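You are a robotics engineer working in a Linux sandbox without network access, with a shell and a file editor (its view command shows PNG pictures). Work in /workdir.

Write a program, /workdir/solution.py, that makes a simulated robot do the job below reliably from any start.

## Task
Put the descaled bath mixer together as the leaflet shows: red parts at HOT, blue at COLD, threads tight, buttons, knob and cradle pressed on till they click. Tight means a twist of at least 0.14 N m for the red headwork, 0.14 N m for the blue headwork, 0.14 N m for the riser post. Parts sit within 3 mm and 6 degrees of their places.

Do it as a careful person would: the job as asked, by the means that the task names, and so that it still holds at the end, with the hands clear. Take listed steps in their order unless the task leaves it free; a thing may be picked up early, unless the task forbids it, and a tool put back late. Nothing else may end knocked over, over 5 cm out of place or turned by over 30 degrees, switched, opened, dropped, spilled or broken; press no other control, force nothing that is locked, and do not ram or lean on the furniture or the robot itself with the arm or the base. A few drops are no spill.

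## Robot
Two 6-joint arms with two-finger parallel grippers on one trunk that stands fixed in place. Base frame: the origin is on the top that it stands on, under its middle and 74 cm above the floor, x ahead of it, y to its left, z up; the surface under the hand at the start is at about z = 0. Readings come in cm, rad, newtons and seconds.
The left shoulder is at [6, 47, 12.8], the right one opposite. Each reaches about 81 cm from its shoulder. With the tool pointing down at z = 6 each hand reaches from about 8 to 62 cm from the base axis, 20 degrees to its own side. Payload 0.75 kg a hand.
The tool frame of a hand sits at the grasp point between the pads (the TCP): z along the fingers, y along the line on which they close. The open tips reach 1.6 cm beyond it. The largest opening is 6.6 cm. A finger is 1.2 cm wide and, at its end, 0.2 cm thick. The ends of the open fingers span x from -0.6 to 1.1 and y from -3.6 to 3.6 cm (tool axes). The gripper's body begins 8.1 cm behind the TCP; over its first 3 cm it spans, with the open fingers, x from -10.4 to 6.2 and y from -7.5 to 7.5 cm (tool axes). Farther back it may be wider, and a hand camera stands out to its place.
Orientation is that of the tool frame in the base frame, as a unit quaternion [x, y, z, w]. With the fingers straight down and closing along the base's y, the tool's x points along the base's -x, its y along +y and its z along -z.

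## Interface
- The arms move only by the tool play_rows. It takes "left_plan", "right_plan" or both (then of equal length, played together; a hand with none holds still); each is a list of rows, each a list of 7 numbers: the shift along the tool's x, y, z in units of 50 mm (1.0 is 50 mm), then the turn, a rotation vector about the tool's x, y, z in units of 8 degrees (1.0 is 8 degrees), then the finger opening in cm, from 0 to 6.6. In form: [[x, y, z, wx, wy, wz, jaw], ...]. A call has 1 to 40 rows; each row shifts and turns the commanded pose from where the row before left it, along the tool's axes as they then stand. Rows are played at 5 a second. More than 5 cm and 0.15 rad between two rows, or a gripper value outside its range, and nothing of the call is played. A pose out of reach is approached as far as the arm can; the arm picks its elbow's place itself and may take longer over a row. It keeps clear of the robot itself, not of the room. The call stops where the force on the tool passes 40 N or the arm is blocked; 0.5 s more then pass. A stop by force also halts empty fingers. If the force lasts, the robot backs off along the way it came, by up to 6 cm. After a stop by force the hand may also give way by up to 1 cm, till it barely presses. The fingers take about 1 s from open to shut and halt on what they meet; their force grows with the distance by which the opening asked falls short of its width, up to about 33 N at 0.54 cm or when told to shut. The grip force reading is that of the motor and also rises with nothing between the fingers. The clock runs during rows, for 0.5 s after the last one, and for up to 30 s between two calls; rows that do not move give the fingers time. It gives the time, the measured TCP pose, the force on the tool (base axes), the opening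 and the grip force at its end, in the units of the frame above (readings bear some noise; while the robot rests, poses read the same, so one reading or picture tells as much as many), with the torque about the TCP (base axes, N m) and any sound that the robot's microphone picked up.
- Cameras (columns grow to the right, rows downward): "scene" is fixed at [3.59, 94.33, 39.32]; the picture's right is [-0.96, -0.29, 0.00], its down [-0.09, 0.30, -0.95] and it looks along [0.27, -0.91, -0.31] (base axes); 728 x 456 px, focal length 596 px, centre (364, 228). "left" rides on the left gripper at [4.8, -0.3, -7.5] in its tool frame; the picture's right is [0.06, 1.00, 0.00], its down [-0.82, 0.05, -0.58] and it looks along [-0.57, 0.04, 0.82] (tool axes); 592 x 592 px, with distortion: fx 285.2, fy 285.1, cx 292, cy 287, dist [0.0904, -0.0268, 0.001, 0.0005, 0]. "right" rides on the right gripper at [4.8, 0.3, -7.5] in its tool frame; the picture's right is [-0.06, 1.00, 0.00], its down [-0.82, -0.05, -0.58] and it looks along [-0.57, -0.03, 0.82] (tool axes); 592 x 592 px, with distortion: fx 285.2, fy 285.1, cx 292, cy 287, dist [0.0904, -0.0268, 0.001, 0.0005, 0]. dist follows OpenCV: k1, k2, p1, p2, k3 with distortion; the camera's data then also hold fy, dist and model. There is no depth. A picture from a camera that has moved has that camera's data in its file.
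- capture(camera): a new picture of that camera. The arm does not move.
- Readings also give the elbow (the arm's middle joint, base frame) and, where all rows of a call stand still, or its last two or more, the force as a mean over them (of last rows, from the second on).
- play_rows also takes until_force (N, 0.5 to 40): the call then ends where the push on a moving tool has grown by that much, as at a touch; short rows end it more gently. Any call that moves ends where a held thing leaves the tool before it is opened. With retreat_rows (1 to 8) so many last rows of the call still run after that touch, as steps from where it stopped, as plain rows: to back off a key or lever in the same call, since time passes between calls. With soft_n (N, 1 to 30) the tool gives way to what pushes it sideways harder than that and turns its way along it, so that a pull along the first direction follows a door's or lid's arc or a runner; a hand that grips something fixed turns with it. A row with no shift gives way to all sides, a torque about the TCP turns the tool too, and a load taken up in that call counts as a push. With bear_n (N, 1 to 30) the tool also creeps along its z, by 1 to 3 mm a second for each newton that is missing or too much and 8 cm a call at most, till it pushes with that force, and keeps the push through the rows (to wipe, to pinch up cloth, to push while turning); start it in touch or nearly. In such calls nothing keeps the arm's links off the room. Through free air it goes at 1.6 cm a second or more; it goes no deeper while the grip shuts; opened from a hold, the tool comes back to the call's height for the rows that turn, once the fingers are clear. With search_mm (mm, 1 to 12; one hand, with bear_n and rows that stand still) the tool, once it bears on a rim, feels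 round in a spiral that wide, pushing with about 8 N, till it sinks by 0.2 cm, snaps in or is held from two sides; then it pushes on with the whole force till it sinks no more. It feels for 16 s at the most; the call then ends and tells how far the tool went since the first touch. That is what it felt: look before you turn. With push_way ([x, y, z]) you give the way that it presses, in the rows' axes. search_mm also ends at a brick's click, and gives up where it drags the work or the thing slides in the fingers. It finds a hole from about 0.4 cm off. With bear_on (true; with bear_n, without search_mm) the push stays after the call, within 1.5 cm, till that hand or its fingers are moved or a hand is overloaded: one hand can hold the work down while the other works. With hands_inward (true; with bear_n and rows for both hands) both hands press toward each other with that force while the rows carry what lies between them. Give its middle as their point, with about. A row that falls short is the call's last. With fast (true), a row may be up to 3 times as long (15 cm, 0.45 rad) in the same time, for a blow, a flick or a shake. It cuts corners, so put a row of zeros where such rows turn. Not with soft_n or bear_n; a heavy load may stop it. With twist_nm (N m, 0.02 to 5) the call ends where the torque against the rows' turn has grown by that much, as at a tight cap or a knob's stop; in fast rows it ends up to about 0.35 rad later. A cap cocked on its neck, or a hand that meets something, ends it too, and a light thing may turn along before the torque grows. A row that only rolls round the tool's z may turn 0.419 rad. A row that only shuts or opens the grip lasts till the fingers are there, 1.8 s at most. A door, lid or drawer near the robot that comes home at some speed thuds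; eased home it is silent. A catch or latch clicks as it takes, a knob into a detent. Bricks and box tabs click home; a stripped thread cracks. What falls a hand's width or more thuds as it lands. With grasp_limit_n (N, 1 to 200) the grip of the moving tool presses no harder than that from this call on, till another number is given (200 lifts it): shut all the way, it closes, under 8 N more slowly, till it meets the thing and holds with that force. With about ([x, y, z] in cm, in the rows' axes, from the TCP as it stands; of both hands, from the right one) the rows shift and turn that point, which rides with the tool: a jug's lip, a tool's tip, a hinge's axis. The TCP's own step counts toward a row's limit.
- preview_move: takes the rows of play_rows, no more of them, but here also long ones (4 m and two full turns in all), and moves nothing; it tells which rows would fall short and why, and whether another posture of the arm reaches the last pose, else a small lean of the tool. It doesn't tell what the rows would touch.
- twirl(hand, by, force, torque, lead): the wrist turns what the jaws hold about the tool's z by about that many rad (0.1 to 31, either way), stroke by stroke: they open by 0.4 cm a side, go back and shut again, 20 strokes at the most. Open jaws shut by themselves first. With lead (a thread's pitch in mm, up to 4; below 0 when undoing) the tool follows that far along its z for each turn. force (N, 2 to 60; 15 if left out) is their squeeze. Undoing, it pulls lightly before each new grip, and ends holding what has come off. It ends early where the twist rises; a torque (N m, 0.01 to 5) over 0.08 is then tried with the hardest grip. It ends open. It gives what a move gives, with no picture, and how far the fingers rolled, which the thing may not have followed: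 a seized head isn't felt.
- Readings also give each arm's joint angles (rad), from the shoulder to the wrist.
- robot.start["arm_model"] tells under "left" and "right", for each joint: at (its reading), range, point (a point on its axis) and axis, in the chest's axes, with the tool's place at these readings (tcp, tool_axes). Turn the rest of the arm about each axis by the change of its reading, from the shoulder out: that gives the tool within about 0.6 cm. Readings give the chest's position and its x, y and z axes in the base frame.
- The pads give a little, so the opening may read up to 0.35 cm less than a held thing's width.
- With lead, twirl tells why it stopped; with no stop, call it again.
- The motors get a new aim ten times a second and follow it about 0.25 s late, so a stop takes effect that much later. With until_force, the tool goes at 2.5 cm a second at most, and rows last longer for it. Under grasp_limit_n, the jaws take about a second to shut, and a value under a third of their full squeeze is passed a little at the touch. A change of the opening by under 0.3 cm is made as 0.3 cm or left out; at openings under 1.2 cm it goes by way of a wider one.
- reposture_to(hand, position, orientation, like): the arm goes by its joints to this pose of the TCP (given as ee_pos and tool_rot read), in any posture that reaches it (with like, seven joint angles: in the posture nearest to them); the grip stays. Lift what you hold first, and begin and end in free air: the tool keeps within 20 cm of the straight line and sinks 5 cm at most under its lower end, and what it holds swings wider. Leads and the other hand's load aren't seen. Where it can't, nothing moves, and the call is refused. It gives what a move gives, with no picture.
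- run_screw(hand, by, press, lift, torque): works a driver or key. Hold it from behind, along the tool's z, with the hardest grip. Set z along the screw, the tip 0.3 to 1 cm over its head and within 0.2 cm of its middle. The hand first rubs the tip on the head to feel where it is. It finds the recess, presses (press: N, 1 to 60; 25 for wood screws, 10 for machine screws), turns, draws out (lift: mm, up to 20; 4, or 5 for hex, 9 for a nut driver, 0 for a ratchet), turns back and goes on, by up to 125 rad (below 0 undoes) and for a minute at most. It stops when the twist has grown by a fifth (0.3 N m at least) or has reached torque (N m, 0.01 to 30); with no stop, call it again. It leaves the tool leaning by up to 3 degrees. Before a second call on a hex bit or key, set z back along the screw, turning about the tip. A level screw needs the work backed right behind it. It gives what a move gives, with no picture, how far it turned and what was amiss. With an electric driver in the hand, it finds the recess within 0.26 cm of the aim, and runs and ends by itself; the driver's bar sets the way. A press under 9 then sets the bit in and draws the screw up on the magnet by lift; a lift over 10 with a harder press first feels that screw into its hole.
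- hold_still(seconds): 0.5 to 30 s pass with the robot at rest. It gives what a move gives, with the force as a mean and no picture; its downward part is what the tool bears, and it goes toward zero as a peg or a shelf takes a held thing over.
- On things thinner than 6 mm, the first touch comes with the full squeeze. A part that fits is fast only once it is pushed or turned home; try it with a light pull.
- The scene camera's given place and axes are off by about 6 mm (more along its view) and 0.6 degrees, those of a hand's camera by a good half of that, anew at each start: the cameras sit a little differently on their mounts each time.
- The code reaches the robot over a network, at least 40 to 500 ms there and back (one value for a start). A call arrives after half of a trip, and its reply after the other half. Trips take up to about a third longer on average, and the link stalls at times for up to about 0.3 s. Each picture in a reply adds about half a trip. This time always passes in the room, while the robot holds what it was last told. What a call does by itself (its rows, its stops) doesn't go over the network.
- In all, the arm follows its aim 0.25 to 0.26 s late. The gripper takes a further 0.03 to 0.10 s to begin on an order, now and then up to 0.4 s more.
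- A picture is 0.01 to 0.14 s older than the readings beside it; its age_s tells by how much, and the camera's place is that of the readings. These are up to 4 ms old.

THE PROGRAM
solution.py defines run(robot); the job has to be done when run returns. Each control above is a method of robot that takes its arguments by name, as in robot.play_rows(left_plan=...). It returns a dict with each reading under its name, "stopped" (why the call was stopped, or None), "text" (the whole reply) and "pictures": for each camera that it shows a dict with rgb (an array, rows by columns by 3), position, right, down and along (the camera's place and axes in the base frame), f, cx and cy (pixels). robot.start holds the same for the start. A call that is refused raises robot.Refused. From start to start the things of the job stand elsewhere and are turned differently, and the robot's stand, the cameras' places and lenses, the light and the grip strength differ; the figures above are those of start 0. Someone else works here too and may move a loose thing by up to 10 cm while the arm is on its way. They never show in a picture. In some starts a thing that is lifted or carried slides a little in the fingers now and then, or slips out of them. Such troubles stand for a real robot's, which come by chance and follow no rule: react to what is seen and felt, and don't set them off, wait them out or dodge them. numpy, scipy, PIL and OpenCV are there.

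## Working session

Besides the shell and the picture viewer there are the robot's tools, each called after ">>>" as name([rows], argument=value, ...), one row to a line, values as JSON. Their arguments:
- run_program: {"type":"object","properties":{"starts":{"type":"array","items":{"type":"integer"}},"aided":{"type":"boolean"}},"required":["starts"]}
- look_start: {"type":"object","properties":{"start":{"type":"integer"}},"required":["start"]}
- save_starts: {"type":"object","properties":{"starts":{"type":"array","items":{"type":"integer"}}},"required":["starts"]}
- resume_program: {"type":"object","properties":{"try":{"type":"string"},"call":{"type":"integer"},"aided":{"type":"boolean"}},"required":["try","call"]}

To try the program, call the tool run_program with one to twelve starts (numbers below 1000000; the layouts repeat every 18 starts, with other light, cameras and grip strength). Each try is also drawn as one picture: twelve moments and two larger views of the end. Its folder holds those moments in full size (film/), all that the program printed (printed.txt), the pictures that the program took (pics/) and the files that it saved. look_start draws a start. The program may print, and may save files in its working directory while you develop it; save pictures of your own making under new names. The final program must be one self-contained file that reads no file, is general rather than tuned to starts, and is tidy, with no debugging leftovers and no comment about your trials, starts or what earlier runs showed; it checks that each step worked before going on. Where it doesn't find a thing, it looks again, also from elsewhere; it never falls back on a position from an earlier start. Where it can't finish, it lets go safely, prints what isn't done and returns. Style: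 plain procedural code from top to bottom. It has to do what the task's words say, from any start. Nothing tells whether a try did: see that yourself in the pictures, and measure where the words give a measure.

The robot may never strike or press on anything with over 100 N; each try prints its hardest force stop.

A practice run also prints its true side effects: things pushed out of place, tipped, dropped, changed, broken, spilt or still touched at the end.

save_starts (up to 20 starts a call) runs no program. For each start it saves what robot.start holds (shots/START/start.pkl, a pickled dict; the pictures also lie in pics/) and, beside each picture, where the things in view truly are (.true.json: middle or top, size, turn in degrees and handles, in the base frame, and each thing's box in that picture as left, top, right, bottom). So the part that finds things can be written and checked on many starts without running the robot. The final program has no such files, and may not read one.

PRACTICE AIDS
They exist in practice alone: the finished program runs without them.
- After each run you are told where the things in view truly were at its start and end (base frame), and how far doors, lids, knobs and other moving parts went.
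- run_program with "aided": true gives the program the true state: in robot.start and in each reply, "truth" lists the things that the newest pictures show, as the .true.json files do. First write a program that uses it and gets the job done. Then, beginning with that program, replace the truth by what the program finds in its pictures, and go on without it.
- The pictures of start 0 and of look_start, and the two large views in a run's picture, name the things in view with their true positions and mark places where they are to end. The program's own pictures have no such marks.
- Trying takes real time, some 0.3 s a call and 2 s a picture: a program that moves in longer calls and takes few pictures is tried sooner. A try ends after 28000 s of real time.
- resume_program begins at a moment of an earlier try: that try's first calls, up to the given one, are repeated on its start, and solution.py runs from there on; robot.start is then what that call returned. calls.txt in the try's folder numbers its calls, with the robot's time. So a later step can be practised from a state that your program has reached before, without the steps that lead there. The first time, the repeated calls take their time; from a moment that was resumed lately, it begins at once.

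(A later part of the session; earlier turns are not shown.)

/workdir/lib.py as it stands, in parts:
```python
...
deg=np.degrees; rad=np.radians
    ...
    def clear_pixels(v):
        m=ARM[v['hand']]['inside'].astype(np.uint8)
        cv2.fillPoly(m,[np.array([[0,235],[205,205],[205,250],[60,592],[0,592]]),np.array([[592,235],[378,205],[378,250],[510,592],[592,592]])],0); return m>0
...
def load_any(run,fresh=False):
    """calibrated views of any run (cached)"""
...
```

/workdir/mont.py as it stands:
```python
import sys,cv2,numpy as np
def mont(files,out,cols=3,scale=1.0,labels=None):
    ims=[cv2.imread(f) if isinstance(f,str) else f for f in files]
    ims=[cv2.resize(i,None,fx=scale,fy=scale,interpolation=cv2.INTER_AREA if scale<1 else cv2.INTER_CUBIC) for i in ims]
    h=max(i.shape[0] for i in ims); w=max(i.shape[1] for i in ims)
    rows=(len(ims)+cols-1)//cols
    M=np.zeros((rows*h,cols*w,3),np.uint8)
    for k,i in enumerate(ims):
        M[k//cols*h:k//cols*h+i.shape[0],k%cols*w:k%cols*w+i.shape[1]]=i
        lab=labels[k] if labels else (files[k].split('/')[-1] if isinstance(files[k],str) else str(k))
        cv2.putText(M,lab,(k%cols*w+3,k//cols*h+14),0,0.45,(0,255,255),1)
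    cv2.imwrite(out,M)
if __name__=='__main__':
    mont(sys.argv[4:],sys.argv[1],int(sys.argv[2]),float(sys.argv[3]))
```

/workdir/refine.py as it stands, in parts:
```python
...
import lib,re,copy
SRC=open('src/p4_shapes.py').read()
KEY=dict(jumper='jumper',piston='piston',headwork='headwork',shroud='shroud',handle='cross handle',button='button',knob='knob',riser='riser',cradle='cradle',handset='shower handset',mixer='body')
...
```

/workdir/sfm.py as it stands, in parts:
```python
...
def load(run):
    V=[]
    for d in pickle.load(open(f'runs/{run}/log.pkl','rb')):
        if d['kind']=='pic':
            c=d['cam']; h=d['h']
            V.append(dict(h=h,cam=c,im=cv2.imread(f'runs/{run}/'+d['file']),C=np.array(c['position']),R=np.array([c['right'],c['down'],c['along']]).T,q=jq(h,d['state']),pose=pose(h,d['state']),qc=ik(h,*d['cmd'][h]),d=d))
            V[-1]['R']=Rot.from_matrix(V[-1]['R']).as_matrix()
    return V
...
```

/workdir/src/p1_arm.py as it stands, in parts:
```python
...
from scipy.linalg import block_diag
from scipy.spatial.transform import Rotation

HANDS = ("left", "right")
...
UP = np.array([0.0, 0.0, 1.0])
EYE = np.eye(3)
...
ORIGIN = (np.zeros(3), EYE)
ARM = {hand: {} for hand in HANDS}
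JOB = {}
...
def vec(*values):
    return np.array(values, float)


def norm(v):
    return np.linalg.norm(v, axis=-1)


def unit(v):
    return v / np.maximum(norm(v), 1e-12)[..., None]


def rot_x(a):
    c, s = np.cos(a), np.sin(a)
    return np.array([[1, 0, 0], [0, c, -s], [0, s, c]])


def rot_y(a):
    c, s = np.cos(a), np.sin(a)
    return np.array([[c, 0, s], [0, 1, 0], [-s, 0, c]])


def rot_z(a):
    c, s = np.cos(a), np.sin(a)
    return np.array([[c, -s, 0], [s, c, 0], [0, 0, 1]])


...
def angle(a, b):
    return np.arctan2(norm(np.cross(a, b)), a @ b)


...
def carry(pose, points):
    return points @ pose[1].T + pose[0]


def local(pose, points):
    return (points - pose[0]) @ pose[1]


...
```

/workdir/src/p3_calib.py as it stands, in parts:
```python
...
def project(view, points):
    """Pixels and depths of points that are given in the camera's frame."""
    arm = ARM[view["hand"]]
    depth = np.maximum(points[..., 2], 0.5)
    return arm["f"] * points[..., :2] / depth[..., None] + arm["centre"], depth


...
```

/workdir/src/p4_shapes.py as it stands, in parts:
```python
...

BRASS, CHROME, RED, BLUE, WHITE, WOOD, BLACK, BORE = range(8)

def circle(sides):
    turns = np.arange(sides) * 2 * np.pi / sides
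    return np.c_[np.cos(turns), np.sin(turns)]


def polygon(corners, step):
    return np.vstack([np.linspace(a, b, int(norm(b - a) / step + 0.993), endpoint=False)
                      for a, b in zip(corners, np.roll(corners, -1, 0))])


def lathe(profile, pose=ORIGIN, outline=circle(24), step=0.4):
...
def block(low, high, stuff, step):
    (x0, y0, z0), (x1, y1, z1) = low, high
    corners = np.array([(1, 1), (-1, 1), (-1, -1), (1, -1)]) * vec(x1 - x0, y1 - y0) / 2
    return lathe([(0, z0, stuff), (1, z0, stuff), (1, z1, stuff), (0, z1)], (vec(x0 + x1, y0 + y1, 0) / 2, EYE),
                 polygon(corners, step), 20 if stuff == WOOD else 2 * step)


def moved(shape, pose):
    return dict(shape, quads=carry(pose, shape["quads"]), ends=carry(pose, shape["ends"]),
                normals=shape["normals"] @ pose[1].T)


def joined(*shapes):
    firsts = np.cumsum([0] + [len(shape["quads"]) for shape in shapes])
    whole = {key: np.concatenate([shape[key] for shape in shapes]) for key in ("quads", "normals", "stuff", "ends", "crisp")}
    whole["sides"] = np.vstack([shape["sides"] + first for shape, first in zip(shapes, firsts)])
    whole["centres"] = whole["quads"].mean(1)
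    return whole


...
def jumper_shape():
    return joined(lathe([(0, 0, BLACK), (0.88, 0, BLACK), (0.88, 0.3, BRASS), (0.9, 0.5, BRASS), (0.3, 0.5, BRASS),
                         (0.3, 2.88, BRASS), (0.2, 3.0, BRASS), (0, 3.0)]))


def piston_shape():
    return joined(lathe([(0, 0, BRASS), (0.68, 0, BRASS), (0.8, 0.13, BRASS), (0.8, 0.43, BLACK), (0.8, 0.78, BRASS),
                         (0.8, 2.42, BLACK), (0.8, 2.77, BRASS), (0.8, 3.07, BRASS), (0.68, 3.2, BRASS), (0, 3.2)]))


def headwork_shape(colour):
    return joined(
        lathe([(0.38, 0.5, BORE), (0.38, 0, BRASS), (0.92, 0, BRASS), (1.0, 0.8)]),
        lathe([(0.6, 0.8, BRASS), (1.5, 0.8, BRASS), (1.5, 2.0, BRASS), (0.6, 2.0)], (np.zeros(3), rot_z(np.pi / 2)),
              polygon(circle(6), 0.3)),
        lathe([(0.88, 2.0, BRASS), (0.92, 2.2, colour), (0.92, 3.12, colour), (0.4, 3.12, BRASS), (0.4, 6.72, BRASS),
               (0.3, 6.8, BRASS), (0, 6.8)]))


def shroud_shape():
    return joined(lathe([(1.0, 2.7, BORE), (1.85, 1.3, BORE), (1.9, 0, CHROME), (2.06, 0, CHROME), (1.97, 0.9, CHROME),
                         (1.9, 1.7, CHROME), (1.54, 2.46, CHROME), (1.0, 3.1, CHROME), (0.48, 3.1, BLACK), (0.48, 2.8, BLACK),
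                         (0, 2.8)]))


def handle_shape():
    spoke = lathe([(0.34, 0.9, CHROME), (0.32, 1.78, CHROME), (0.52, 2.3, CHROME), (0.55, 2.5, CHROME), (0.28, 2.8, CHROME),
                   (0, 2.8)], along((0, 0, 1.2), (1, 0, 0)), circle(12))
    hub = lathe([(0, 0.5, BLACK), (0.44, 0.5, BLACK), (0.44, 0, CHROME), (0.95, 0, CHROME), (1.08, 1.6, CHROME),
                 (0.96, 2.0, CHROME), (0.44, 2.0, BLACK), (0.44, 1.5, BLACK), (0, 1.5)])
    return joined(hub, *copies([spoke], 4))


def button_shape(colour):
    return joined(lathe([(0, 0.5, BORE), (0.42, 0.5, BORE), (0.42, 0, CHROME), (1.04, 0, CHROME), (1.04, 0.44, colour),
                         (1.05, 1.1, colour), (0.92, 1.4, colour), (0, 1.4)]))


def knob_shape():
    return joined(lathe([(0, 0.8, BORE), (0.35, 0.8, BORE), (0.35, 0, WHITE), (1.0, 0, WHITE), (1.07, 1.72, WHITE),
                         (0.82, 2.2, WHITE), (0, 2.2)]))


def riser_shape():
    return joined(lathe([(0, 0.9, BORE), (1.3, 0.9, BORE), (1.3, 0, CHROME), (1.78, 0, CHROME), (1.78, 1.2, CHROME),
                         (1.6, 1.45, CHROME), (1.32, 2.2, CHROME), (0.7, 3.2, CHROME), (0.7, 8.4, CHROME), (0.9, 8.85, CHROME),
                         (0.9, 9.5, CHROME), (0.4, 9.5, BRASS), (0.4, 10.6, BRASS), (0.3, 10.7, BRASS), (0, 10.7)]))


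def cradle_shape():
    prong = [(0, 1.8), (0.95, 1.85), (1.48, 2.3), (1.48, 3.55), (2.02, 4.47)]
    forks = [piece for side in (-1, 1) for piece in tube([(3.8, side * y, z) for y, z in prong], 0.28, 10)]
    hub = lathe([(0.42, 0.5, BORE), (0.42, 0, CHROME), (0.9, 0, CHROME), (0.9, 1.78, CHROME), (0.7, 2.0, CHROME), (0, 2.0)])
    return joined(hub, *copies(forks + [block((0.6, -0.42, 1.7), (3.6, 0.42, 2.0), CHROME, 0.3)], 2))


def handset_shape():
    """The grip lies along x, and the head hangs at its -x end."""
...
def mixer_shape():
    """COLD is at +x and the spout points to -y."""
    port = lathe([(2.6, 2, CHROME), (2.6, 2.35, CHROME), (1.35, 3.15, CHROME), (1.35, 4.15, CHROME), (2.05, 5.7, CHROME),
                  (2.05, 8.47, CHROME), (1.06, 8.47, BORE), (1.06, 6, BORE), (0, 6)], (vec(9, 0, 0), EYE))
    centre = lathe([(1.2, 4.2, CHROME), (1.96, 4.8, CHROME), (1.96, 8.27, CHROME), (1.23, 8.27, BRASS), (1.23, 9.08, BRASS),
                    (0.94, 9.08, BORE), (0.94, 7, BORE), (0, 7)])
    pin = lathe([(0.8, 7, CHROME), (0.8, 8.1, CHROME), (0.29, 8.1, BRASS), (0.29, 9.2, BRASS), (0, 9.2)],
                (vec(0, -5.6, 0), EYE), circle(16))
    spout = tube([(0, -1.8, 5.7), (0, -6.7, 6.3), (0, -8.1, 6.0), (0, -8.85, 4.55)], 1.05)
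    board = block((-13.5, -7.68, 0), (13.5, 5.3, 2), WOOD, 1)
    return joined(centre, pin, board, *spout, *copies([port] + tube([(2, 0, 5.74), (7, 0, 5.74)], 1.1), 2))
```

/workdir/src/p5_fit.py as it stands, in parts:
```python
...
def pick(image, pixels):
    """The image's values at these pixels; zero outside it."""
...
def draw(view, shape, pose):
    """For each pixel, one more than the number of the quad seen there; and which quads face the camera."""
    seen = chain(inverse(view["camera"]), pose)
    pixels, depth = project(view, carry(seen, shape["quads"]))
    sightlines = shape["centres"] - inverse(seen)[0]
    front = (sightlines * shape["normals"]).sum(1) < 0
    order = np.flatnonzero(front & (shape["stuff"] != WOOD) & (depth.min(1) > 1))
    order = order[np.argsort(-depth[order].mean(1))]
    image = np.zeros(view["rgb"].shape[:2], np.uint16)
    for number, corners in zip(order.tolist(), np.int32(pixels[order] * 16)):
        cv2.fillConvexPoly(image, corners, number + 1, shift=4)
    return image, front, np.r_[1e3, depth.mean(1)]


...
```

View /workdir/v/a.png

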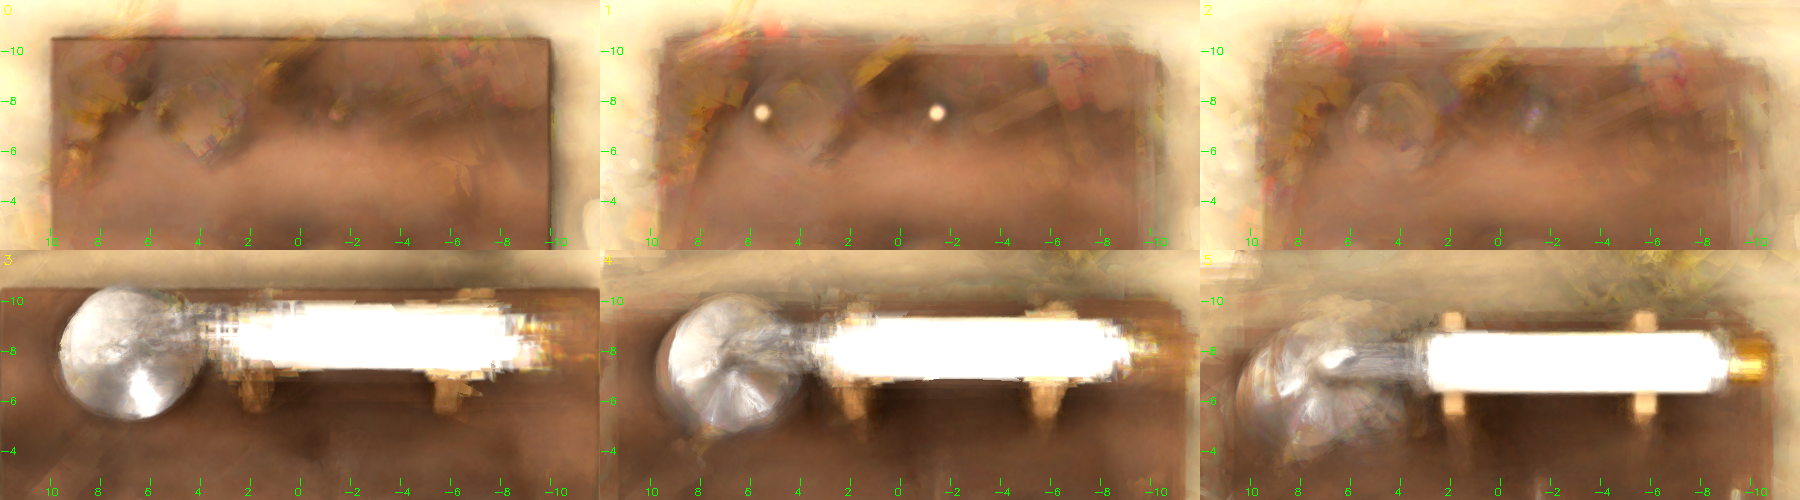

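```bash
cd /workdir && python3 - <<'E'
from lib import *
S=pickle.load(open('col.pkl','rb'))
for st,nm in ((BRASS,'BRASS'),(CHROME,'CHROME'),(RED,'RED'),(BLUE,'BLUE'),(WHITE,'WHITE'),(WOOD,'WOOD'),(9,'MAT'),(BLACK,'BLACK')):
    x=S[S[:,4]==st][:,:3]; w=np.ones(len(x))
    for it in range(20):
        m=w@x/w.sum(); cov=(x-m).T*w@(x-m)/len(x); d2=((x-m)@np.linalg.inv(cov)*(x-m)).sum(1); w=8/(5+d2)
    cov+=np.diag([0.012,0.012,0.08])**2
    sd=np.sqrt(np.diag(cov)); c=cov/sd/sd[:,None]
    print('    ((%.2f, %.2f, %.2f), (%.3f, %.3f, %.2f), (%.2f, %.2f, %.2f)),'%(*m,*sd,c[0,1],c[0,2],c[1,2]),nm)
s=open('src/p4_shapes.py').read()
s=s.replace("BRASS, CHROME, RED, BLUE, WHITE, WOOD, BLACK, BORE = range(8)","BRASS, CHROME, RED, BLUE, WHITE, WOOD, MAT, BLACK, BORE = range(9)")
s=s.replace("""(0.6, 2.0)], (np.zeros(3), rot_z(np.pi / 2)),
              polygon(circle(6), 0.3)),""","""(0.6, 2.0)], ORIGIN, polygon(circle(6), 0.3)),""")
s=s.replace("polygon(corners, step), 20 if stuff == WOOD else 2 * step)","polygon(corners, step), 2 * step)")
s=s.replace("""    whole["centres"] = whole["quads"].mean(1)
""","""    quads = whole["quads"]
    whole["centres"] = quads.mean(1)
    whole["areas"] = norm(np.cross(quads[:, 2] - quads[:, 0], quads[:, 3] - quads[:, 1])) / 2
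""")
s+='''

def mat_shape(width, *fittings):
    return joined(block((-10.5, -width / 2, 0), (10.5, width / 2, MAT_TOP), MAT, 1), *fittings)


def pegged_mat_shape():
    return mat_shape(20, *[lathe([(0.3, 0.8, WOOD), (0.3, 2, WOOD), (0, 2)], (vec(7.5, y, 0), EYE), circle(8))
                           for y in (-1.5, 5.5)])


def blocked_mat_shape():
    return mat_shape(24, *[block((5.5, y - 0.4, 0.8), (9.5, y + 0.4, 4.3), WOOD, 0.5) for y in (-5.8, 1.9)])
'''
s=s.replace("= range(9)\n","= range(9)\nMAT_TOP, BOARD_TOP = 0.8, 2.0\n").replace("(13.5, 5.3, 2), WOOD, 1)","(13.5, 5.3, BOARD_TOP), WOOD, 1)")
open('src/p4_shapes.py','w').write(s)
s=open('src/p5_fit.py').read()
s=s.replace("""front & (shape["stuff"] != WOOD) & (depth""","""front & (shape["stuff"] != WOOD) & (shape["stuff"] != MAT) & (depth""")
open('src/p5_fit.py','w').write(s)
E
```

```text
    ((0.16, -0.57, -0.52), (0.134, 0.358, 0.45), (-0.85, -0.92, 0.78)), BRASS
    ((-0.05, 0.17, -0.19), (0.045, 0.056, 0.33), (-0.79, -0.45, 0.21)), CHROME
    ((1.01, 0.06, -0.63), (0.397, 0.102, 0.39), (-0.29, -0.82, 0.59)), RED
    ((-0.55, 0.76, -0.58), (0.252, 0.189, 0.35), (-0.81, 0.20, -0.58)), BLUE
    ((-0.08, 0.18, 0.26), (0.037, 0.049, 0.17), (-0.86, -0.73, 0.73)), WHITE
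    ((0.01, -0.01, -0.05), (0.039, 0.048, 0.19), (-0.83, -0.71, 0.67)), WOOD
    ((0.24, -0.10, -0.75), (0.045, 0.055, 0.26), (-0.85, -0.53, 0.47)), MAT
    ((-0.02, 0.16, -2.22), (0.123, 0.150, 0.81), (-0.67, -0.08, -0.10)), BLACK
```

```bash
cd /workdir && cat > src/p6_find.py <<'E'


# ---------------------------------------------------------------- finding things
# Colours are taken relative to the table's, as log red/green, log blue/green and log brightness.
# For each stuff: their means, their spreads and their correlations.

COLOURS = (((0.16, -0.57, -0.52), (0.134, 0.358, 0.45), (-0.85, -0.92, 0.78)),
           ((-0.05, 0.17, -0.19), (0.045, 0.056, 0.33), (-0.79, -0.45, 0.21)),
           ((1.01, 0.06, -0.63), (0.397, 0.102, 0.39), (-0.29, -0.82, 0.59)),
           ((-0.55, 0.76, -0.58), (0.252, 0.189, 0.35), (-0.81, 0.20, -0.58)),
           ((-0.08, 0.18, 0.26), (0.037, 0.049, 0.17), (-0.86, -0.73, 0.73)),
           ((0.01, -0.01, -0.05), (0.039, 0.048, 0.19), (-0.83, -0.71, 0.67)),
           ((0.24, -0.10, -0.75), (0.045, 0.055, 0.26), (-0.85, -0.53, 0.47)),
           ((-0.02, 0.16, -2.22), (0.123, 0.150, 0.81), (-0.67, -0.08, -0.10)))
GROUND = BORE
CELL = 0.4
TABLE = vec(4, -58), vec(58, 58)

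# For each kind of thing: its shape, how often it repeats round its axis (0: round), the tilts at which it rests.
KINDS = {
    "pegged mat": (pegged_mat_shape(), 1, (0,)),
    "blocked mat": (blocked_mat_shape(), 1, (0,)),
    "mixer": (mixer_shape(), 1, (0,)),
    "piston": (piston_shape(), 0, (0, 90)),
    "jumper": (jumper_shape(), 0, (0, 104)),
    "red headwork": (headwork_shape(RED), 6, (0, 90, 100)),
    "blue headwork": (headwork_shape(BLUE), 6, (0, 90, 100)),
    "shroud": (shroud_shape(), 0, (0, 20, 96, 180)),
    "handle": (handle_shape(), 4, (0, 180)),
    "knob": (knob_shape(), 0, (0, 90, 180)),
    "red button": (button_shape(RED), 0, (0, 90, 180)),
    "blue button": (button_shape(BLUE), 0, (0, 90, 180)),
    "riser": (riser_shape(), 0, (0, 96)),
    "cradle": (cradle_shape(), 2, (0, 75, 180)),
    "handset": (handset_shape(), 1, (0, 60, -60))}
SLABS = ("pegged mat", "blocked mat", "mixer")
THINGS = []


def new_thing(kind, pose):
    return {"kind": kind, "shape": KINDS[kind][0], "pose": pose}


def points_of(thing):
    return carry(thing["pose"], thing["shape"]["centres"])


def middle_of(thing):
    points = points_of(thing)
    return (points.min(0) + points.max(0)) / 2


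def ground_height(points, margin=0.0):
    """The height of the table, mat or board under each point."""
    height = np.zeros(points.shape[:-1])
    for thing in THINGS:
        if thing["kind"] in SLABS:
            shape = thing["shape"]
            slab = shape["quads"][shape["stuff"] == (WOOD if thing["kind"] == "mixer" else MAT)].reshape(-1, 3)
            p = local(thing["pose"], points)[..., :2]
            inside = ((p > slab.min(0)[:2] - margin) & (p < slab.max(0)[:2] + margin)).all(-1)
            height = np.maximum(height, inside * slab[:, 2].max())
    return height


def tints(rgb):
    return np.log(rgb + np.float32(6)) @ np.float32([[1, 0, 1 / 3], [-1, -1, 1 / 3], [0, 1, 1 / 3]])


def learn_table_colour(hand, views):
    grid = np.mgrid[16:42, -50:51, 0:1].reshape(3, -1).T
    seen = []
    for view in views:
        pixels = project(view, local(view["camera"], grid))[0]
        seen.append(tints(pick(view["rgb"], pixels[pick(clear_pixels(view), pixels)])))
    seen = np.vstack(seen)
    ARM[hand]["wood"] = np.median(seen[seen[:, 2] > np.median(seen[:, 2])], 0)


def chances(view):
    """For each pixel of the halved picture, how well it goes with each stuff and with the ground."""
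    if "chances" not in view:
        colours = tints(cv2.pyrDown(view["rgb"])) - ARM[view["hand"]]["wood"]
        odds = []
        for mean, spread, (ab, ac, bc) in COLOURS:
            cov = np.array([[1, ab, ac], [ab, 1, bc], [ac, bc, 1]]) * np.outer(spread, spread)
            miss = (colours - np.float32(mean)) @ np.float32(np.linalg.cholesky(np.linalg.inv(cov)))
            odds.append((1 + (miss ** 2).sum(-1) / 5) ** -4 / np.sqrt(np.linalg.det(cov)))
        p = np.dstack(odds + [odds[WOOD] + odds[MAT]]) / sum(odds)[..., None]
        p[..., CHROME] += 0.7 * p[..., WHITE]
        p[..., WHITE] += 0.3 * p[..., CHROME]
        view["chances"] = np.uint8(255 * np.minimum(p, 1))
    return view["chances"]


def gather_evidence(views, low, high):
    """For each cell of a box over the table, the chances of each stuff, as a mean over the pictures."""
    axes = [np.arange(a, b, CELL, dtype=np.float32) for a, b in zip(low, high)]
    plane = np.dstack(np.meshgrid(*axes, [0], indexing="ij"))
    volume = np.zeros((32,) + plane.shape[:2] + (GROUND + 1,), np.uint8)
    for level in range(len(volume)):
        total, count = np.zeros(volume.shape[1:], np.float32), np.full(plane.shape[:2], 0.1, np.float32)
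        for view in views:
            seen = local(view["camera"], plane + UP * level * CELL)
            pixels = project(view, seen)[0]
            weight = np.float32(pick(clear_pixels(view), pixels) * np.minimum(1, (27 / norm(seen)) ** 4))
            total += weight[..., None] * cv2.remap(chances(view), np.float32(pixels / 2), None, cv2.INTER_LINEAR)
            count += weight
        volume[level] = total / count[..., None]
    return volume, plane


def looks(shape, R):
    """The stuff that each quad should look like, and how much that tells."""
    up = shape["normals"] @ R[2]
    worth = np.where(shape["stuff"] == CHROME, np.where(up > 0.5, 1, 0.3), 1)
    return np.where(shape["stuff"] == BORE, BRASS, shape["stuff"]), worth * (shape["stuff"] != WOOD), up


def balanced(stuff, weights):
    """Shares of one in all, in which small patches of their own stuff count for more."""
    weights = weights / np.sqrt(np.bincount(stuff, weights) + 1e-9)[stuff]
    return weights / max(weights.sum(), 1e-9)


def template(shape, R):
    """Cells (level, x, y, stuff) and weights that score a shape resting in this turn; and its place among them."""
    points = shape["centres"] @ R.T
    origin = -np.r_[(points.min(0) + points.max(0))[:2] / 2, (shape["quads"] @ R[2]).min()]
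    stuff, worth, up = looks(shape, R)
    cells = np.int32(np.round((points + origin) / CELL))
    size = abs(cells).max() + 6
    tops = np.full((2 * size + 1, 2 * size + 1), -1)
    np.maximum.at(tops, (cells[:, 0] + size, cells[:, 1] + size), cells[:, 2])
    covered = tops[cells[:, 0] + size, cells[:, 1] + size] > cells[:, 2] + 1
    weights = shape["areas"] * worth * np.maximum(up + 0.3, 0) * np.where(covered & (up > 0.3), 0.1, 1)
    cells, which = np.unique(np.c_[cells[:, [2, 0, 1]], stuff], axis=0, return_inverse=True)
    weights = balanced(cells[:, 3], np.bincount(which.ravel(), weights))
    chosen, times = np.unique(np.searchsorted(np.cumsum(weights), (np.arange(150) + 0.5) / 150), return_counts=True)
    foot = cv2.morphologyEx(np.pad(np.uint8(tops >= 0), 3), cv2.MORPH_CLOSE, np.ones((5, 5), np.uint8))[3:-3, 3:-3]
    ring = np.argwhere(abs(cv2.distanceTransform(1 - foot, cv2.DIST_L2, 3) - 2) < 0.6) - size
    ring = ring[::len(ring) // 40 + 1]
    ring = np.c_[np.zeros(len(ring), int), ring, np.full(len(ring), WOOD if MAT in stuff else GROUND)]
    return np.vstack([cells[chosen], ring]), np.r_[times / 150, np.full(len(ring), 0.5 / len(ring))], origin


def resting_turns(kind):
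    shape, repeats, tilts = KINDS[kind]
    turns = []
    for tilt in tilts:
        R = rot_x(np.radians(tilt))
        span = 2 * np.pi if tilt % 180 else 2 * np.pi / repeats if repeats else 0
        step = min(0.5, 1.5 / np.ptp(shape["centres"] @ R.T, axis=0)[:2].max())
        yaws = np.arange(-0.7, 0.7, step) if "mat" in kind else np.linspace(0, span, int(span / step) + 1, endpoint=False)
        turns += [rot_z(yaw) @ R for yaw in yaws]
    return turns


def likely_poses(kind, volume, plane, count):
    """The poses at which the evidence looks most like this kind of thing."""
    shape, repeats, _ = KINDS[kind]
    stuffs = [s for s in set(shape["stuff"]) if s not in (WOOD, BORE)]
    levels = 8 + int(shape["centres"][:, 2].max() / CELL)
    signs = cv2.blur(np.float32(volume[:levels, :, :, stuffs].sum(-1).max(0)), (3, 3))
    xs, ys = np.nonzero((signs > 50) & (signs >= np.sort(signs.ravel())[-6000:][0]))
    floor = np.int32(ground_height(plane[xs, ys]) / CELL + 0.5)
    turns, found = resting_turns(kind), []
    steps = np.array(volume.strides)
    scores, origins = np.zeros((len(turns), len(xs))), []
    for k, R in enumerate(turns):
        cells, weights, origin = template(shape, R)
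        at = (np.c_[floor, xs, ys] @ steps[:3])[:, None] + cells @ steps
        scores[k] = volume.take(at, mode="clip") @ np.float32(weights) / 255 - 0.5
        origins.append(origin)
    way = np.array(turns)[:, :, 0 if kind in ("mixer", "handset") else 2]
    for _ in range(count if len(xs) else 0):
        k, n = np.unravel_index(scores.argmax(), scores.shape)
        found.append((plane[xs[n], ys[n]] + UP * floor[n] * CELL + origins[k], turns[k]))
        dbg("likely", kind, found[-1][0], found[-1][1][:, 2], scores[k, n], level=3)  #DEV
        scores[np.ix_(way @ way[k] > 0.6, np.hypot(xs - xs[n], ys - ys[n]) * CELL < 2.5)] = -1
    return found


def best_views(thing, views, count):
    """The pictures that show the most of a thing."""
    points = points_of(thing)[::9]
    worth = []
    for view in views:
        pixels, depth = project(view, local(view["camera"], points))
        worth.append(pick(clear_pixels(view), pixels).mean() ** 2 / norm(points.mean(0) - view["camera"][0]))
    return [views[k] for k in np.argsort(worth)[::-1][:count] if worth[k] > 0.1 * max(worth)]


def colour_match(thing, views):
    """How far the pixels that a thing would cover have its colours."""
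    shape = thing["shape"]
    stuff, worth, _ = looks(shape, thing["pose"][1])
    quads, seen = [np.zeros(0, int)], [np.zeros(0)]
    for view in views:
        image = (draw(view, shape, thing["pose"])[0] * clear_pixels(view))[::2, ::2]
        quads.append(image[image > 0] - 1)
        seen.append(chances(view)[image > 0, stuff[quads[-1]]] / 255)
    quads = np.concatenate(quads)
    return balanced(stuff[quads], worth[quads]) @ np.concatenate(seen) if len(quads) else 0.0


def settle(thing, views, spread, reaches, count=6):
    """Fits a thing to the pictures and judges how well it matches them."""
    views = best_views(thing, views, count)
    thing["pose"], edges, thing["cov"] = fit(thing["shape"], thing["pose"], views, spread, reaches)
    colours = 0.8 if "mat" in thing["kind"] else colour_match(thing, views)
    thing["match"] = edges * min(1.0, colours / 0.6)
    thing["detail"] = edges, colours, len(views)  #DEV
    return thing


def overlap(a, b):
    if (a["kind"] in SLABS) != (b["kind"] in SLABS) and "mixer" not in (a["kind"], b["kind"]):
        return False
    small, large = sorted((a, b), key=lambda thing: thing["shape"]["areas"].sum())
    return np.median(cKDTree(points_of(large)).query(points_of(small)[::5])[0]) < (3 if "mat" in a["kind"] else 0.55)


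def find(kinds, views, low, high):
    """Looks for one thing of each kind listed and adds those found to THINGS; gives the kinds not found."""
    volume, plane = gather_evidence(views, low, high)
    wanted, guesses = list(kinds), []
    for kind in dict.fromkeys(kinds):
        tilt = 0.02 if kind in SLABS else 0.25
        for pose in likely_poses(kind, volume, plane, 2 + 2 * kinds.count(kind)):
            guesses.append(settle(new_thing(kind, pose), views, [0.6] * 3 + [tilt, tilt, 0.2], (0.7, 0.35, 0.15), 5))
    for thing in sorted(guesses, key=lambda thing: -thing["match"]):
        taken = any(overlap(thing, other) for other in THINGS)
        good = thing["kind"] in wanted and thing["match"] > 0.4 and not taken
        dbg("guess", thing["kind"], middle_of(thing), thing["match"], np.array(thing["detail"]), taken, good, level=3)  #DEV
        if good:
            wanted.remove(thing["kind"])
            THINGS.append(settle(thing, views, [0.3] * 3 + [0.15] * 3, (0.2, 0.1), 10))
    return wanted
E
sed -i 's/^from scipy.spatial.transform import Rotation/from scipy.spatial import cKDTree\nfrom scipy.spatial.transform import Rotation/' src/p1_arm.py
cat > t_find.py <<'E'
from lib import *
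import lib
PARTS=['piston','jumper','jumper','red headwork','blue headwork','shroud','shroud','handle','handle','knob','red button','blue button','riser','cradle','handset']
f=open('find%s.txt'%sys.argv[1],'w')
def dbg(*a,**k): print(*[('%.2f'%x if isinstance(x,(float,np.floating)) else x) for x in a],file=f,flush=True)
lib.dbg=dbg
for s in map(int,sys.argv[1:]):
    run='007_start%d'%s; V=load_any(run); GT=pickle.load(open(f'runs/{run}/gt.pkl','rb')); THINGS.clear(); dbg('START',s)
    for h in HANDS: learn_table_colour(h,[v for v in V if v['hand']==h])
    t=time.time(); a=find(list(SLABS),V,*TABLE); t1=time.time(); b=find(PARTS,V,*TABLE); t2=time.time()
    bad=[]
    for k,p,sup in GT:
        g=new_thing(k,p); c=[(norm(middle_of(g)-middle_of(x)),x) for x in THINGS if x['kind']==k]
        if not c: continue
        d,x=min(c,key=lambda a:a[0]); an=deg(angle(p[1][:,2],x['pose'][1][:,2]))
        if k=='piston': an=min(an,180-an)
        if d>0.15 or an>5: bad.append('%s %.2f %d (gt %.2f now %.2f)'%(k,d,an,sup,x['match']))
    print(s,'missing',a+b,'t %.0f %.0f'%(t1-t,t2-t1),'min match %.2f'%min(x['match'] for x in THINGS),bad,flush=True)
E
python3 t_find.py 0 1 2 3 & python3 t_find.py 5 7 9 11; wait
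```

```text
0 missing ['shroud', 'riser'] t 6 9 min match 0.46 ['knob 0.30 76 (gt 0.57 now 0.46)', 'shroud 21.84 34 (gt 0.59 now 0.62)']
5 missing ['shroud'] t 6 9 min match 0.49 ['shroud 11.41 0 (gt 0.55 now 0.55)', 'knob 0.12 104 (gt 0.59 now 0.49)', 'red headwork 16.13 30 (gt 0.65 now 0.64)', 'blue headwork 16.15 30 (gt 0.66 now 0.60)']
1 missing ['knob'] t 5 9 min match 0.61 ['jumper 0.24 1 (gt 0.76 now 0.74)']
7 missing ['shroud', 'handle'] t 5 9 min match 0.39 ['mixer 1.16 0 (gt 0.35 now 0.64)', 'knob 15.71 55 (gt 0.64 now 0.39)', 'shroud 6.68 16 (gt 0.64 now 0.69)', 'handle 14.69 25 (gt 0.64 now 0.66)']
2 missing ['shroud', 'riser'] t 5 9 min match 0.50 ['shroud 9.90 0 (gt 0.68 now 0.62)', 'knob 0.09 82 (gt 0.70 now 0.50)']
9 missing [] t 6 9 min match 0.58 []
3 missing ['riser'] t 6 9 min match 0.51 ['knob 0.15 76 (gt 0.65 now 0.51)', 'jumper 0.21 25 (gt 0.69 now 0.63)', 'red headwork 15.36 23 (gt 0.73 now 0.71)', 'blue headwork 15.36 23 (gt 0.73 now 0.72)']
11 missing ['shroud', 'knob'] t 6 9 min match 0.61 ['shroud 18.86 14 (gt 0.67 now 0.69)', 'riser 0.15 0 (gt 0.66 now 0.66)']
```

```bash
cd /workdir && python3 - <<'E'
from lib import *
for s in (0,): 
    for k,p,sup in pickle.load(open(f'runs/007_start{s}/gt.pkl','rb')):
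        if k in('shroud','riser','knob'): print('GT',k,p[0],p[1][:,2])
E
awk '/START 0/,/START 1/' find0.txt | grep -E "shroud|riser|knob" | cut -c1-120; awk '/START 5/,/START 7/' find5.txt | grep -E "headwork" | cut -c1-120
```

```text
GT knob [36.73 23.99  0.97] [-0.02 -0.04  1.  ]
GT riser [ 32.44 -20.08   0.61] [-0.01  0.01  1.  ]
GT shroud [48.07 41.73  0.5 ] [0.16 0.19 0.97]
GT shroud [42.79 20.94  0.78] [-0.03 -0.37  0.93]
likely shroud [42.28 20.56  0.7 ] [ 0.22 -0.26  0.94] 0.29
likely shroud [42.49 19.    2.07] [-0.18  0.98 -0.1 ] 0.27
likely shroud [52.12 17.43  2.07] [-0.96  0.27 -0.1 ] 0.26
likely shroud [42.8  22.28  2.07] [ 0.   -0.99 -0.1 ] 0.26
likely shroud [41.08 20.23  2.07] [ 0.96  0.27 -0.1 ] 0.25
likely shroud [43.93 21.15  2.07] [-0.89 -0.44 -0.1 ] 0.25
likely knob [37.67 24.59  1.87] [-0.82 -0.57  0.  ] 0.54
likely knob [50.   19.1   1.07] [ 0. -1.  0.] 0.53
likely knob [36.8  25.1   1.87] [ 0. -1.  0.] 0.53
likely knob [50.7  17.21  1.07] [-0.66  0.75  0.  ] 0.53
likely riser [ 31.2  -26.36   2.7 ] [ 0.   -0.99 -0.1 ] 0.29
likely riser [47.98 18.76  1.9 ] [ 0.99  0.07 -0.1 ] 0.29
likely riser [ 30.58 -36.34   2.7 ] [ 0.14  0.99 -0.1 ] 0.27
likely riser [50.8 18.   0. ] [0. 0. 1.] 0.27
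guess shroud [42.78 20.69  2.06] 0.65 [0.65 0.63 5.  ] False True
guess knob [36.65 23.93  1.62] 0.53 [0.53 0.68 5.  ] False True
guess knob [36.74 24.01  2.  ] 0.52 [0.52 0.74 5.  ] True False
guess shroud [42.88 20.87  1.05] 0.34 [0.44 0.46 5.  ] True False
guess shroud [50.37 17.83  1.5 ] 0.32 [0.32 0.59 5.  ] False False
guess knob [50.19 17.83 -0.52] 0.29 [0.29 0.71 5.  ] False False
guess shroud [42.61 20.67  1.59] 0.27 [0.41 0.4  5.  ] True False
guess knob [49.84 17.73  0.38] 0.25 [0.25 0.85 5.  ] False False
guess shroud [42.74 21.07  1.82] 0.22 [0.4  0.34 5.  ] True False
guess shroud [42.63 20.73  2.04] 0.22 [0.35 0.37 5.  ] True False
guess riser [ 31.35 -31.04   3.02] 0.19 [0.28 0.41 5.  ] True False
guess riser [ 30.76 -31.14   3.01] 0.18 [0.28 0.4  5.  ] True False
guess riser [53.82 18.36  1.53] 0.16 [0.25 0.38 5.  ] False False
guess riser [50.22 17.89  5.59] 0.16 [0.22 0.43 5.  ] False False
likely red headwork [37.91 38.55  2.1 ] [ 0.88 -0.47  0.  ] 0.65
likely red headwork [24.18 34.12  2.43] [ 0.6  -0.78 -0.17] 0.47
likely red headwork [43.29 37.28  2.43] [-0.98 -0.05 -0.17] 0.43
likely red headwork [ 44.19 -35.72   1.63] [ 0.91  0.36 -0.17] 0.40
likely blue headwork [24.18 34.12  2.43] [ 0.6  -0.78 -0.17] 0.71
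likely blue headwork [37.91 38.95  2.1 ] [ 0.88 -0.47  0.  ] 0.43
likely blue headwork [ 44.19 -35.72   1.63] [ 0.91  0.36 -0.17] 0.40
likely blue headwork [27.72 29.74  2.43] [-0.68  0.71 -0.17] 0.40
guess red headwork [26.07 31.39  2.05] 0.67 [0.67 0.61 5.  ] False True
guess blue headwork [26.07 31.39  2.05] 0.67 [0.67 0.89 5.  ] True False
guess red headwork [41.   37.56  2.05] 0.65 [0.65 0.85 5.  ] False False
guess blue headwork [41.   37.54  2.05] 0.65 [0.65 0.63 5.  ] False True
guess red headwork [ 46.85 -34.57   1.37] 0.30 [0.3  0.67 5.  ] False False
guess blue headwork [ 46.85 -34.57   1.37] 0.30 [0.3  0.67 5.  ] False False
guess blue headwork [25.8  31.96  1.62] 0.25 [0.26 0.58 5.  ] True False
guess red headwork [40.12 37.12  1.53] 0.19 [0.25 0.46 5.  ] True False
```

```bash
cd /workdir && python3 - <<'E'
s=open('src/p6_find.py').read()
a=s.index('def template('); b=s.index('def best_views(')
s=s[:a]+'''def sample(weights, count):
    return np.searchsorted(np.cumsum(weights) / weights.sum(), (np.arange(count) + 0.5) / count)


def template(shape, R):
    """For a shape resting in this turn: its origin, and the cells (level, x, y, stuff) on it and round it."""
    points, normals = shape["centres"] @ R.T, shape["normals"] @ R.T
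    origin = -np.r_[(points.min(0) + points.max(0))[:2] / 2, (shape["quads"] @ R[2]).min()]
    stuff, worth, up = looks(shape, R)
    body = sample(balanced(stuff, shape["areas"] * worth * np.maximum(up + 0.3, 0) * shape["open"]), 120)
    outer = shape["open"] & (up > -0.5) & ((up < 0.5) | (stuff != MAT)) & (stuff != WOOD)
    halo = sample(shape["areas"] * outer, 80)
    spots = np.vstack([points[body], points[halo] + 0.8 * normals[halo]]) + origin
    stuff = np.r_[stuff[body], np.full(len(halo), WOOD if MAT in stuff else GROUND)]
    return origin, np.c_[np.int32(np.round(np.maximum(spots[:, 2], 0) / CELL)), np.int32(np.round(spots[:, :2] / CELL)), stuff]


def resting_turns(kind):
    shape, repeats, tilts = KINDS[kind]
    turns = []
    for tilt in tilts:
        R = rot_x(np.radians(tilt))
        span = 2 * np.pi if tilt % 180 else 2 * np.pi / repeats if repeats else 0
        step = min(0.5, 1.5 / np.ptp(shape["centres"] @ R.T, axis=0)[:2].max())
        yaws = np.arange(-0.7, 0.7, step) if "mat" in kind else np.linspace(0, span, int(span / step) + 1, endpoint=False)
        turns += [rot_z(yaw) @ R for yaw in yaws]
    return np.array(turns)


def likely_poses(kind, volume, plane):
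    """Yields, place after place, the poses at which the evidence looks most like this kind of thing."""
    shape = KINDS[kind][0]
    stuffs = [s for s in set(shape["stuff"]) if s not in (WOOD, BORE)]
    levels = 8 + int(shape["centres"][:, 2].max() / CELL)
    signs = cv2.blur(np.float32(volume[:levels, :, :, stuffs].sum(-1).max(0)), (3, 3))
    floor = ground_height(plane)
    if THINGS and kind not in SLABS:
        signs *= obstacles().query(plane + UP * (floor[..., None] + 1), distance_upper_bound=1)[0] > 0.6
    xs, ys = np.nonzero(signs > 50)
    levels = np.int32(floor[xs, ys] / CELL + 0.5)
    turns, steps = resting_turns(kind), np.array(volume.strides)
    templates = [template(shape, R) for R in turns]
    scores = np.array([volume.take((np.c_[levels, xs, ys] @ steps[:3])[:, None] + cells @ steps, mode="clip").mean(1) / 255
                       for _, cells in templates])
    way = turns[:, :, 0 if kind in ("mixer", "handset") else 2]
    while len(xs) and scores.max() > 0:
        best, n = scores.max(), scores.max(0).argmax()
        near = np.hypot(xs - xs[n], ys - ys[n]) * CELL < 2
        here, poses = scores * near, []
        while len(poses) < 4 and here.max() > best - 0.06:
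            k, n = np.unravel_index(here.argmax(), here.shape)
            poses.append((plane[xs[n], ys[n]] + UP * levels[n] * CELL + templates[k][0], turns[k]))
            dbg("likely", kind, poses[-1][0], turns[k][:, 2], here[k, n], level=3)  #DEV
            here[way @ way[k] > 0.6] = 0
        scores[:, near] = 0
        yield poses


'''+s[b:]
a=s.index('    quads = np.concatenate(quads)'); b=s.index('def overlap(')
s=s[:a]+'''    quads = np.concatenate(quads)
    weights = balanced(stuff[quads], worth[quads])
    shares = np.bincount(stuff[quads], weights, GROUND)
    means = np.bincount(stuff[quads], weights * np.concatenate(seen), GROUND) / (shares + 1e-9)
    return np.exp(shares @ np.log(means + 0.03))


def settle(thing, views, spread, reaches, count=6):
    """Fits a thing to the pictures and judges how well it matches them."""
    views = best_views(thing, views, count)
    thing["pose"], edges, thing["cov"] = fit(thing["shape"], thing["pose"], views, spread, reaches)
    colours = 1 if "mat" in thing["kind"] else colour_match(thing, views)
    thing["match"] = edges * colours / (colours + 0.15) * 1.2
    thing["detail"] = edges, colours, len(views)  #DEV
    return thing


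def obstacles(but=None):
    """A search tree of the points of all things that stand above the ground."""
    return cKDTree(np.vstack([points_of(thing)[~thing["shape"]["slab"]] for thing in THINGS if thing is not but]))


'''+s[b:]
a=s.index('    for kind in dict.fromkeys(kinds):'); b=s.index('    for thing in sorted(guesses')
s=s[:a]+'''    for kind in dict.fromkeys(kinds):
        tilt, sure = 0.02 if kind in SLABS else 0.25, []
        for _, poses in zip(range(3 + 2 * kinds.count(kind)), likely_poses(kind, volume, plane)):
            tries = [settle(new_thing(kind, pose), views, [0.6] * 3 + [tilt, tilt, 0.2], (0.7, 0.35, 0.15), 5) for pose in poses]
            guesses.append(max(tries, key=lambda thing: thing["match"]))
            if guesses[-1]["match"] > 0.56 and not any(overlap(guesses[-1], other) for other in sure + THINGS):
                sure.append(guesses[-1])
            if len(sure) == kinds.count(kind):
                break
'''+s[b:]
s=s.replace('''            shape = thing["shape"]
            slab = shape["quads"][shape["stuff"] == (WOOD if thing["kind"] == "mixer" else MAT)].reshape(-1, 3)
''','''            slab = thing["shape"]["quads"][thing["shape"]["slab"]].reshape(-1, 3)
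''')
s=s.replace('''def tints(rgb):''','''def find_leaflet():
    """Stands a wall where most of the points seen high over the table lie in one leaning plane."""
    cloud = JOB["cloud"][(JOB["cloud"][:, 2] > 3) & (norm(JOB["cloud"]) < 90)]
    if len(cloud) < 20:
        return
    a, b, c = cloud[np.random.default_rng(0).integers(len(cloud), size=(3, 500))]
    normals = unit(np.cross(b - a, c - a))
    on = (abs(normals @ cloud.T - (normals * a).sum(1, keepdims=True)) < 0.4) & (abs(normals[:, 2:] - 0.45) < 0.4)
    sheet = cloud[on[on.sum(1).argmax()]]
    if len(sheet) < 20:
        return
    normal = np.linalg.svd(sheet - sheet.mean(0))[2][2]
    normal *= np.sign(normal[2])
    R = rot_z(np.arctan2(-normal[1], -normal[0]))
    lean = np.arcsin(normal[2])
    low, high = np.percentile(sheet @ R[:, 1], (2, 98)) + vec(-5, 5)
    wall = moved(block((0, low, 0), (0.5, high, 29), WHITE, 0.5), (np.zeros(3), rot_y(lean)))
    shape = joined(wall, block((0.5, low, 0), (18, high, 1), WHITE, 0.5))
    THINGS.append({"kind": "leaflet", "shape": shape, "pose": (-R[:, 0] * (sheet.mean(0) @ normal) / np.cos(lean), R)})


def tints(rgb):''')
open('src/p6_find.py','w').write(s)
s=open('src/p4_shapes.py').read()
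s=s.replace('''    whole["areas"] =''','''    outside = whole["centres"] + 0.7 * whole["normals"]
    whole["open"] = (cKDTree(whole["centres"]).query(outside)[0] > 0.5) | (whole["stuff"] == BLACK)
    whole["slab"] = (whole["stuff"] == (MAT if MAT in whole["stuff"] else WOOD))
    whole["areas"] =''')
open('src/p4_shapes.py','w').write(s)
s=open('t_find.py').read()
s=s.replace("t=time.time(); a=find(list(SLABS),V,*TABLE);","t=time.time(); a=find(list(SLABS),V,*TABLE); find_leaflet(); dbg('leaf',THINGS[-1]['pose'][0],np.ptp(THINGS[-1]['shape']['centres'],axis=0));").replace("min(x['match'] for x in THINGS)","min(x.get('match',1) for x in THINGS)")
open('t_find.py','w').write(s)
E
python3 t_find.py 0 1 2 3 & python3 t_find.py 5 7 9 11; wait; grep -h "^leaf" find*.txt
```

```text
5 missing [] t 6 11 min match 0.54 []
0 missing ['shroud'] t 6 13 min match 0.52 ['shroud 21.84 34 (gt 0.59 now 0.61)']
1 missing [] t 6 11 min match 0.64 ['jumper 0.24 1 (gt 0.76 now 0.75)']
7 missing ['shroud'] t 7 13 min match 0.54 ['mixer 1.16 0 (gt 0.35 now 0.64)', 'shroud 6.68 16 (gt 0.64 now 0.69)', 'handset 1.24 49 (gt 0.68 now 0.54)']
9 missing [] t 6 10 min match 0.60 []
2 missing ['blue headwork'] t 7 12 min match 0.60 []
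11 missing [] t 6 11 min match 0.46 ['shroud 0.27 11 (gt 0.67 now 0.46)']
3 missing [] t 7 11 min match 0.61 ['jumper 0.21 25 (gt 0.69 now 0.62)']
leaf [47.6  -2.11  0.  ] [18.   48.91 25.41]
leaf [43.44 10.01  0.  ] [18.   44.7  25.38]
leaf [42.62 11.52  0.  ] [18.   49.22 25.37]
leaf [44.35 10.14  0.  ] [18.   48.88 25.41]
leaf [47.37 -3.65  0.  ] [18.   46.58 25.39]
leaf [48.55  6.39  0.  ] [18.  48.7 25.4]
leaf [42.88  3.57  0.  ] [18.   47.71 25.29]
leaf [44.29 -3.6   0.  ] [18.   44.46 25.36]
```

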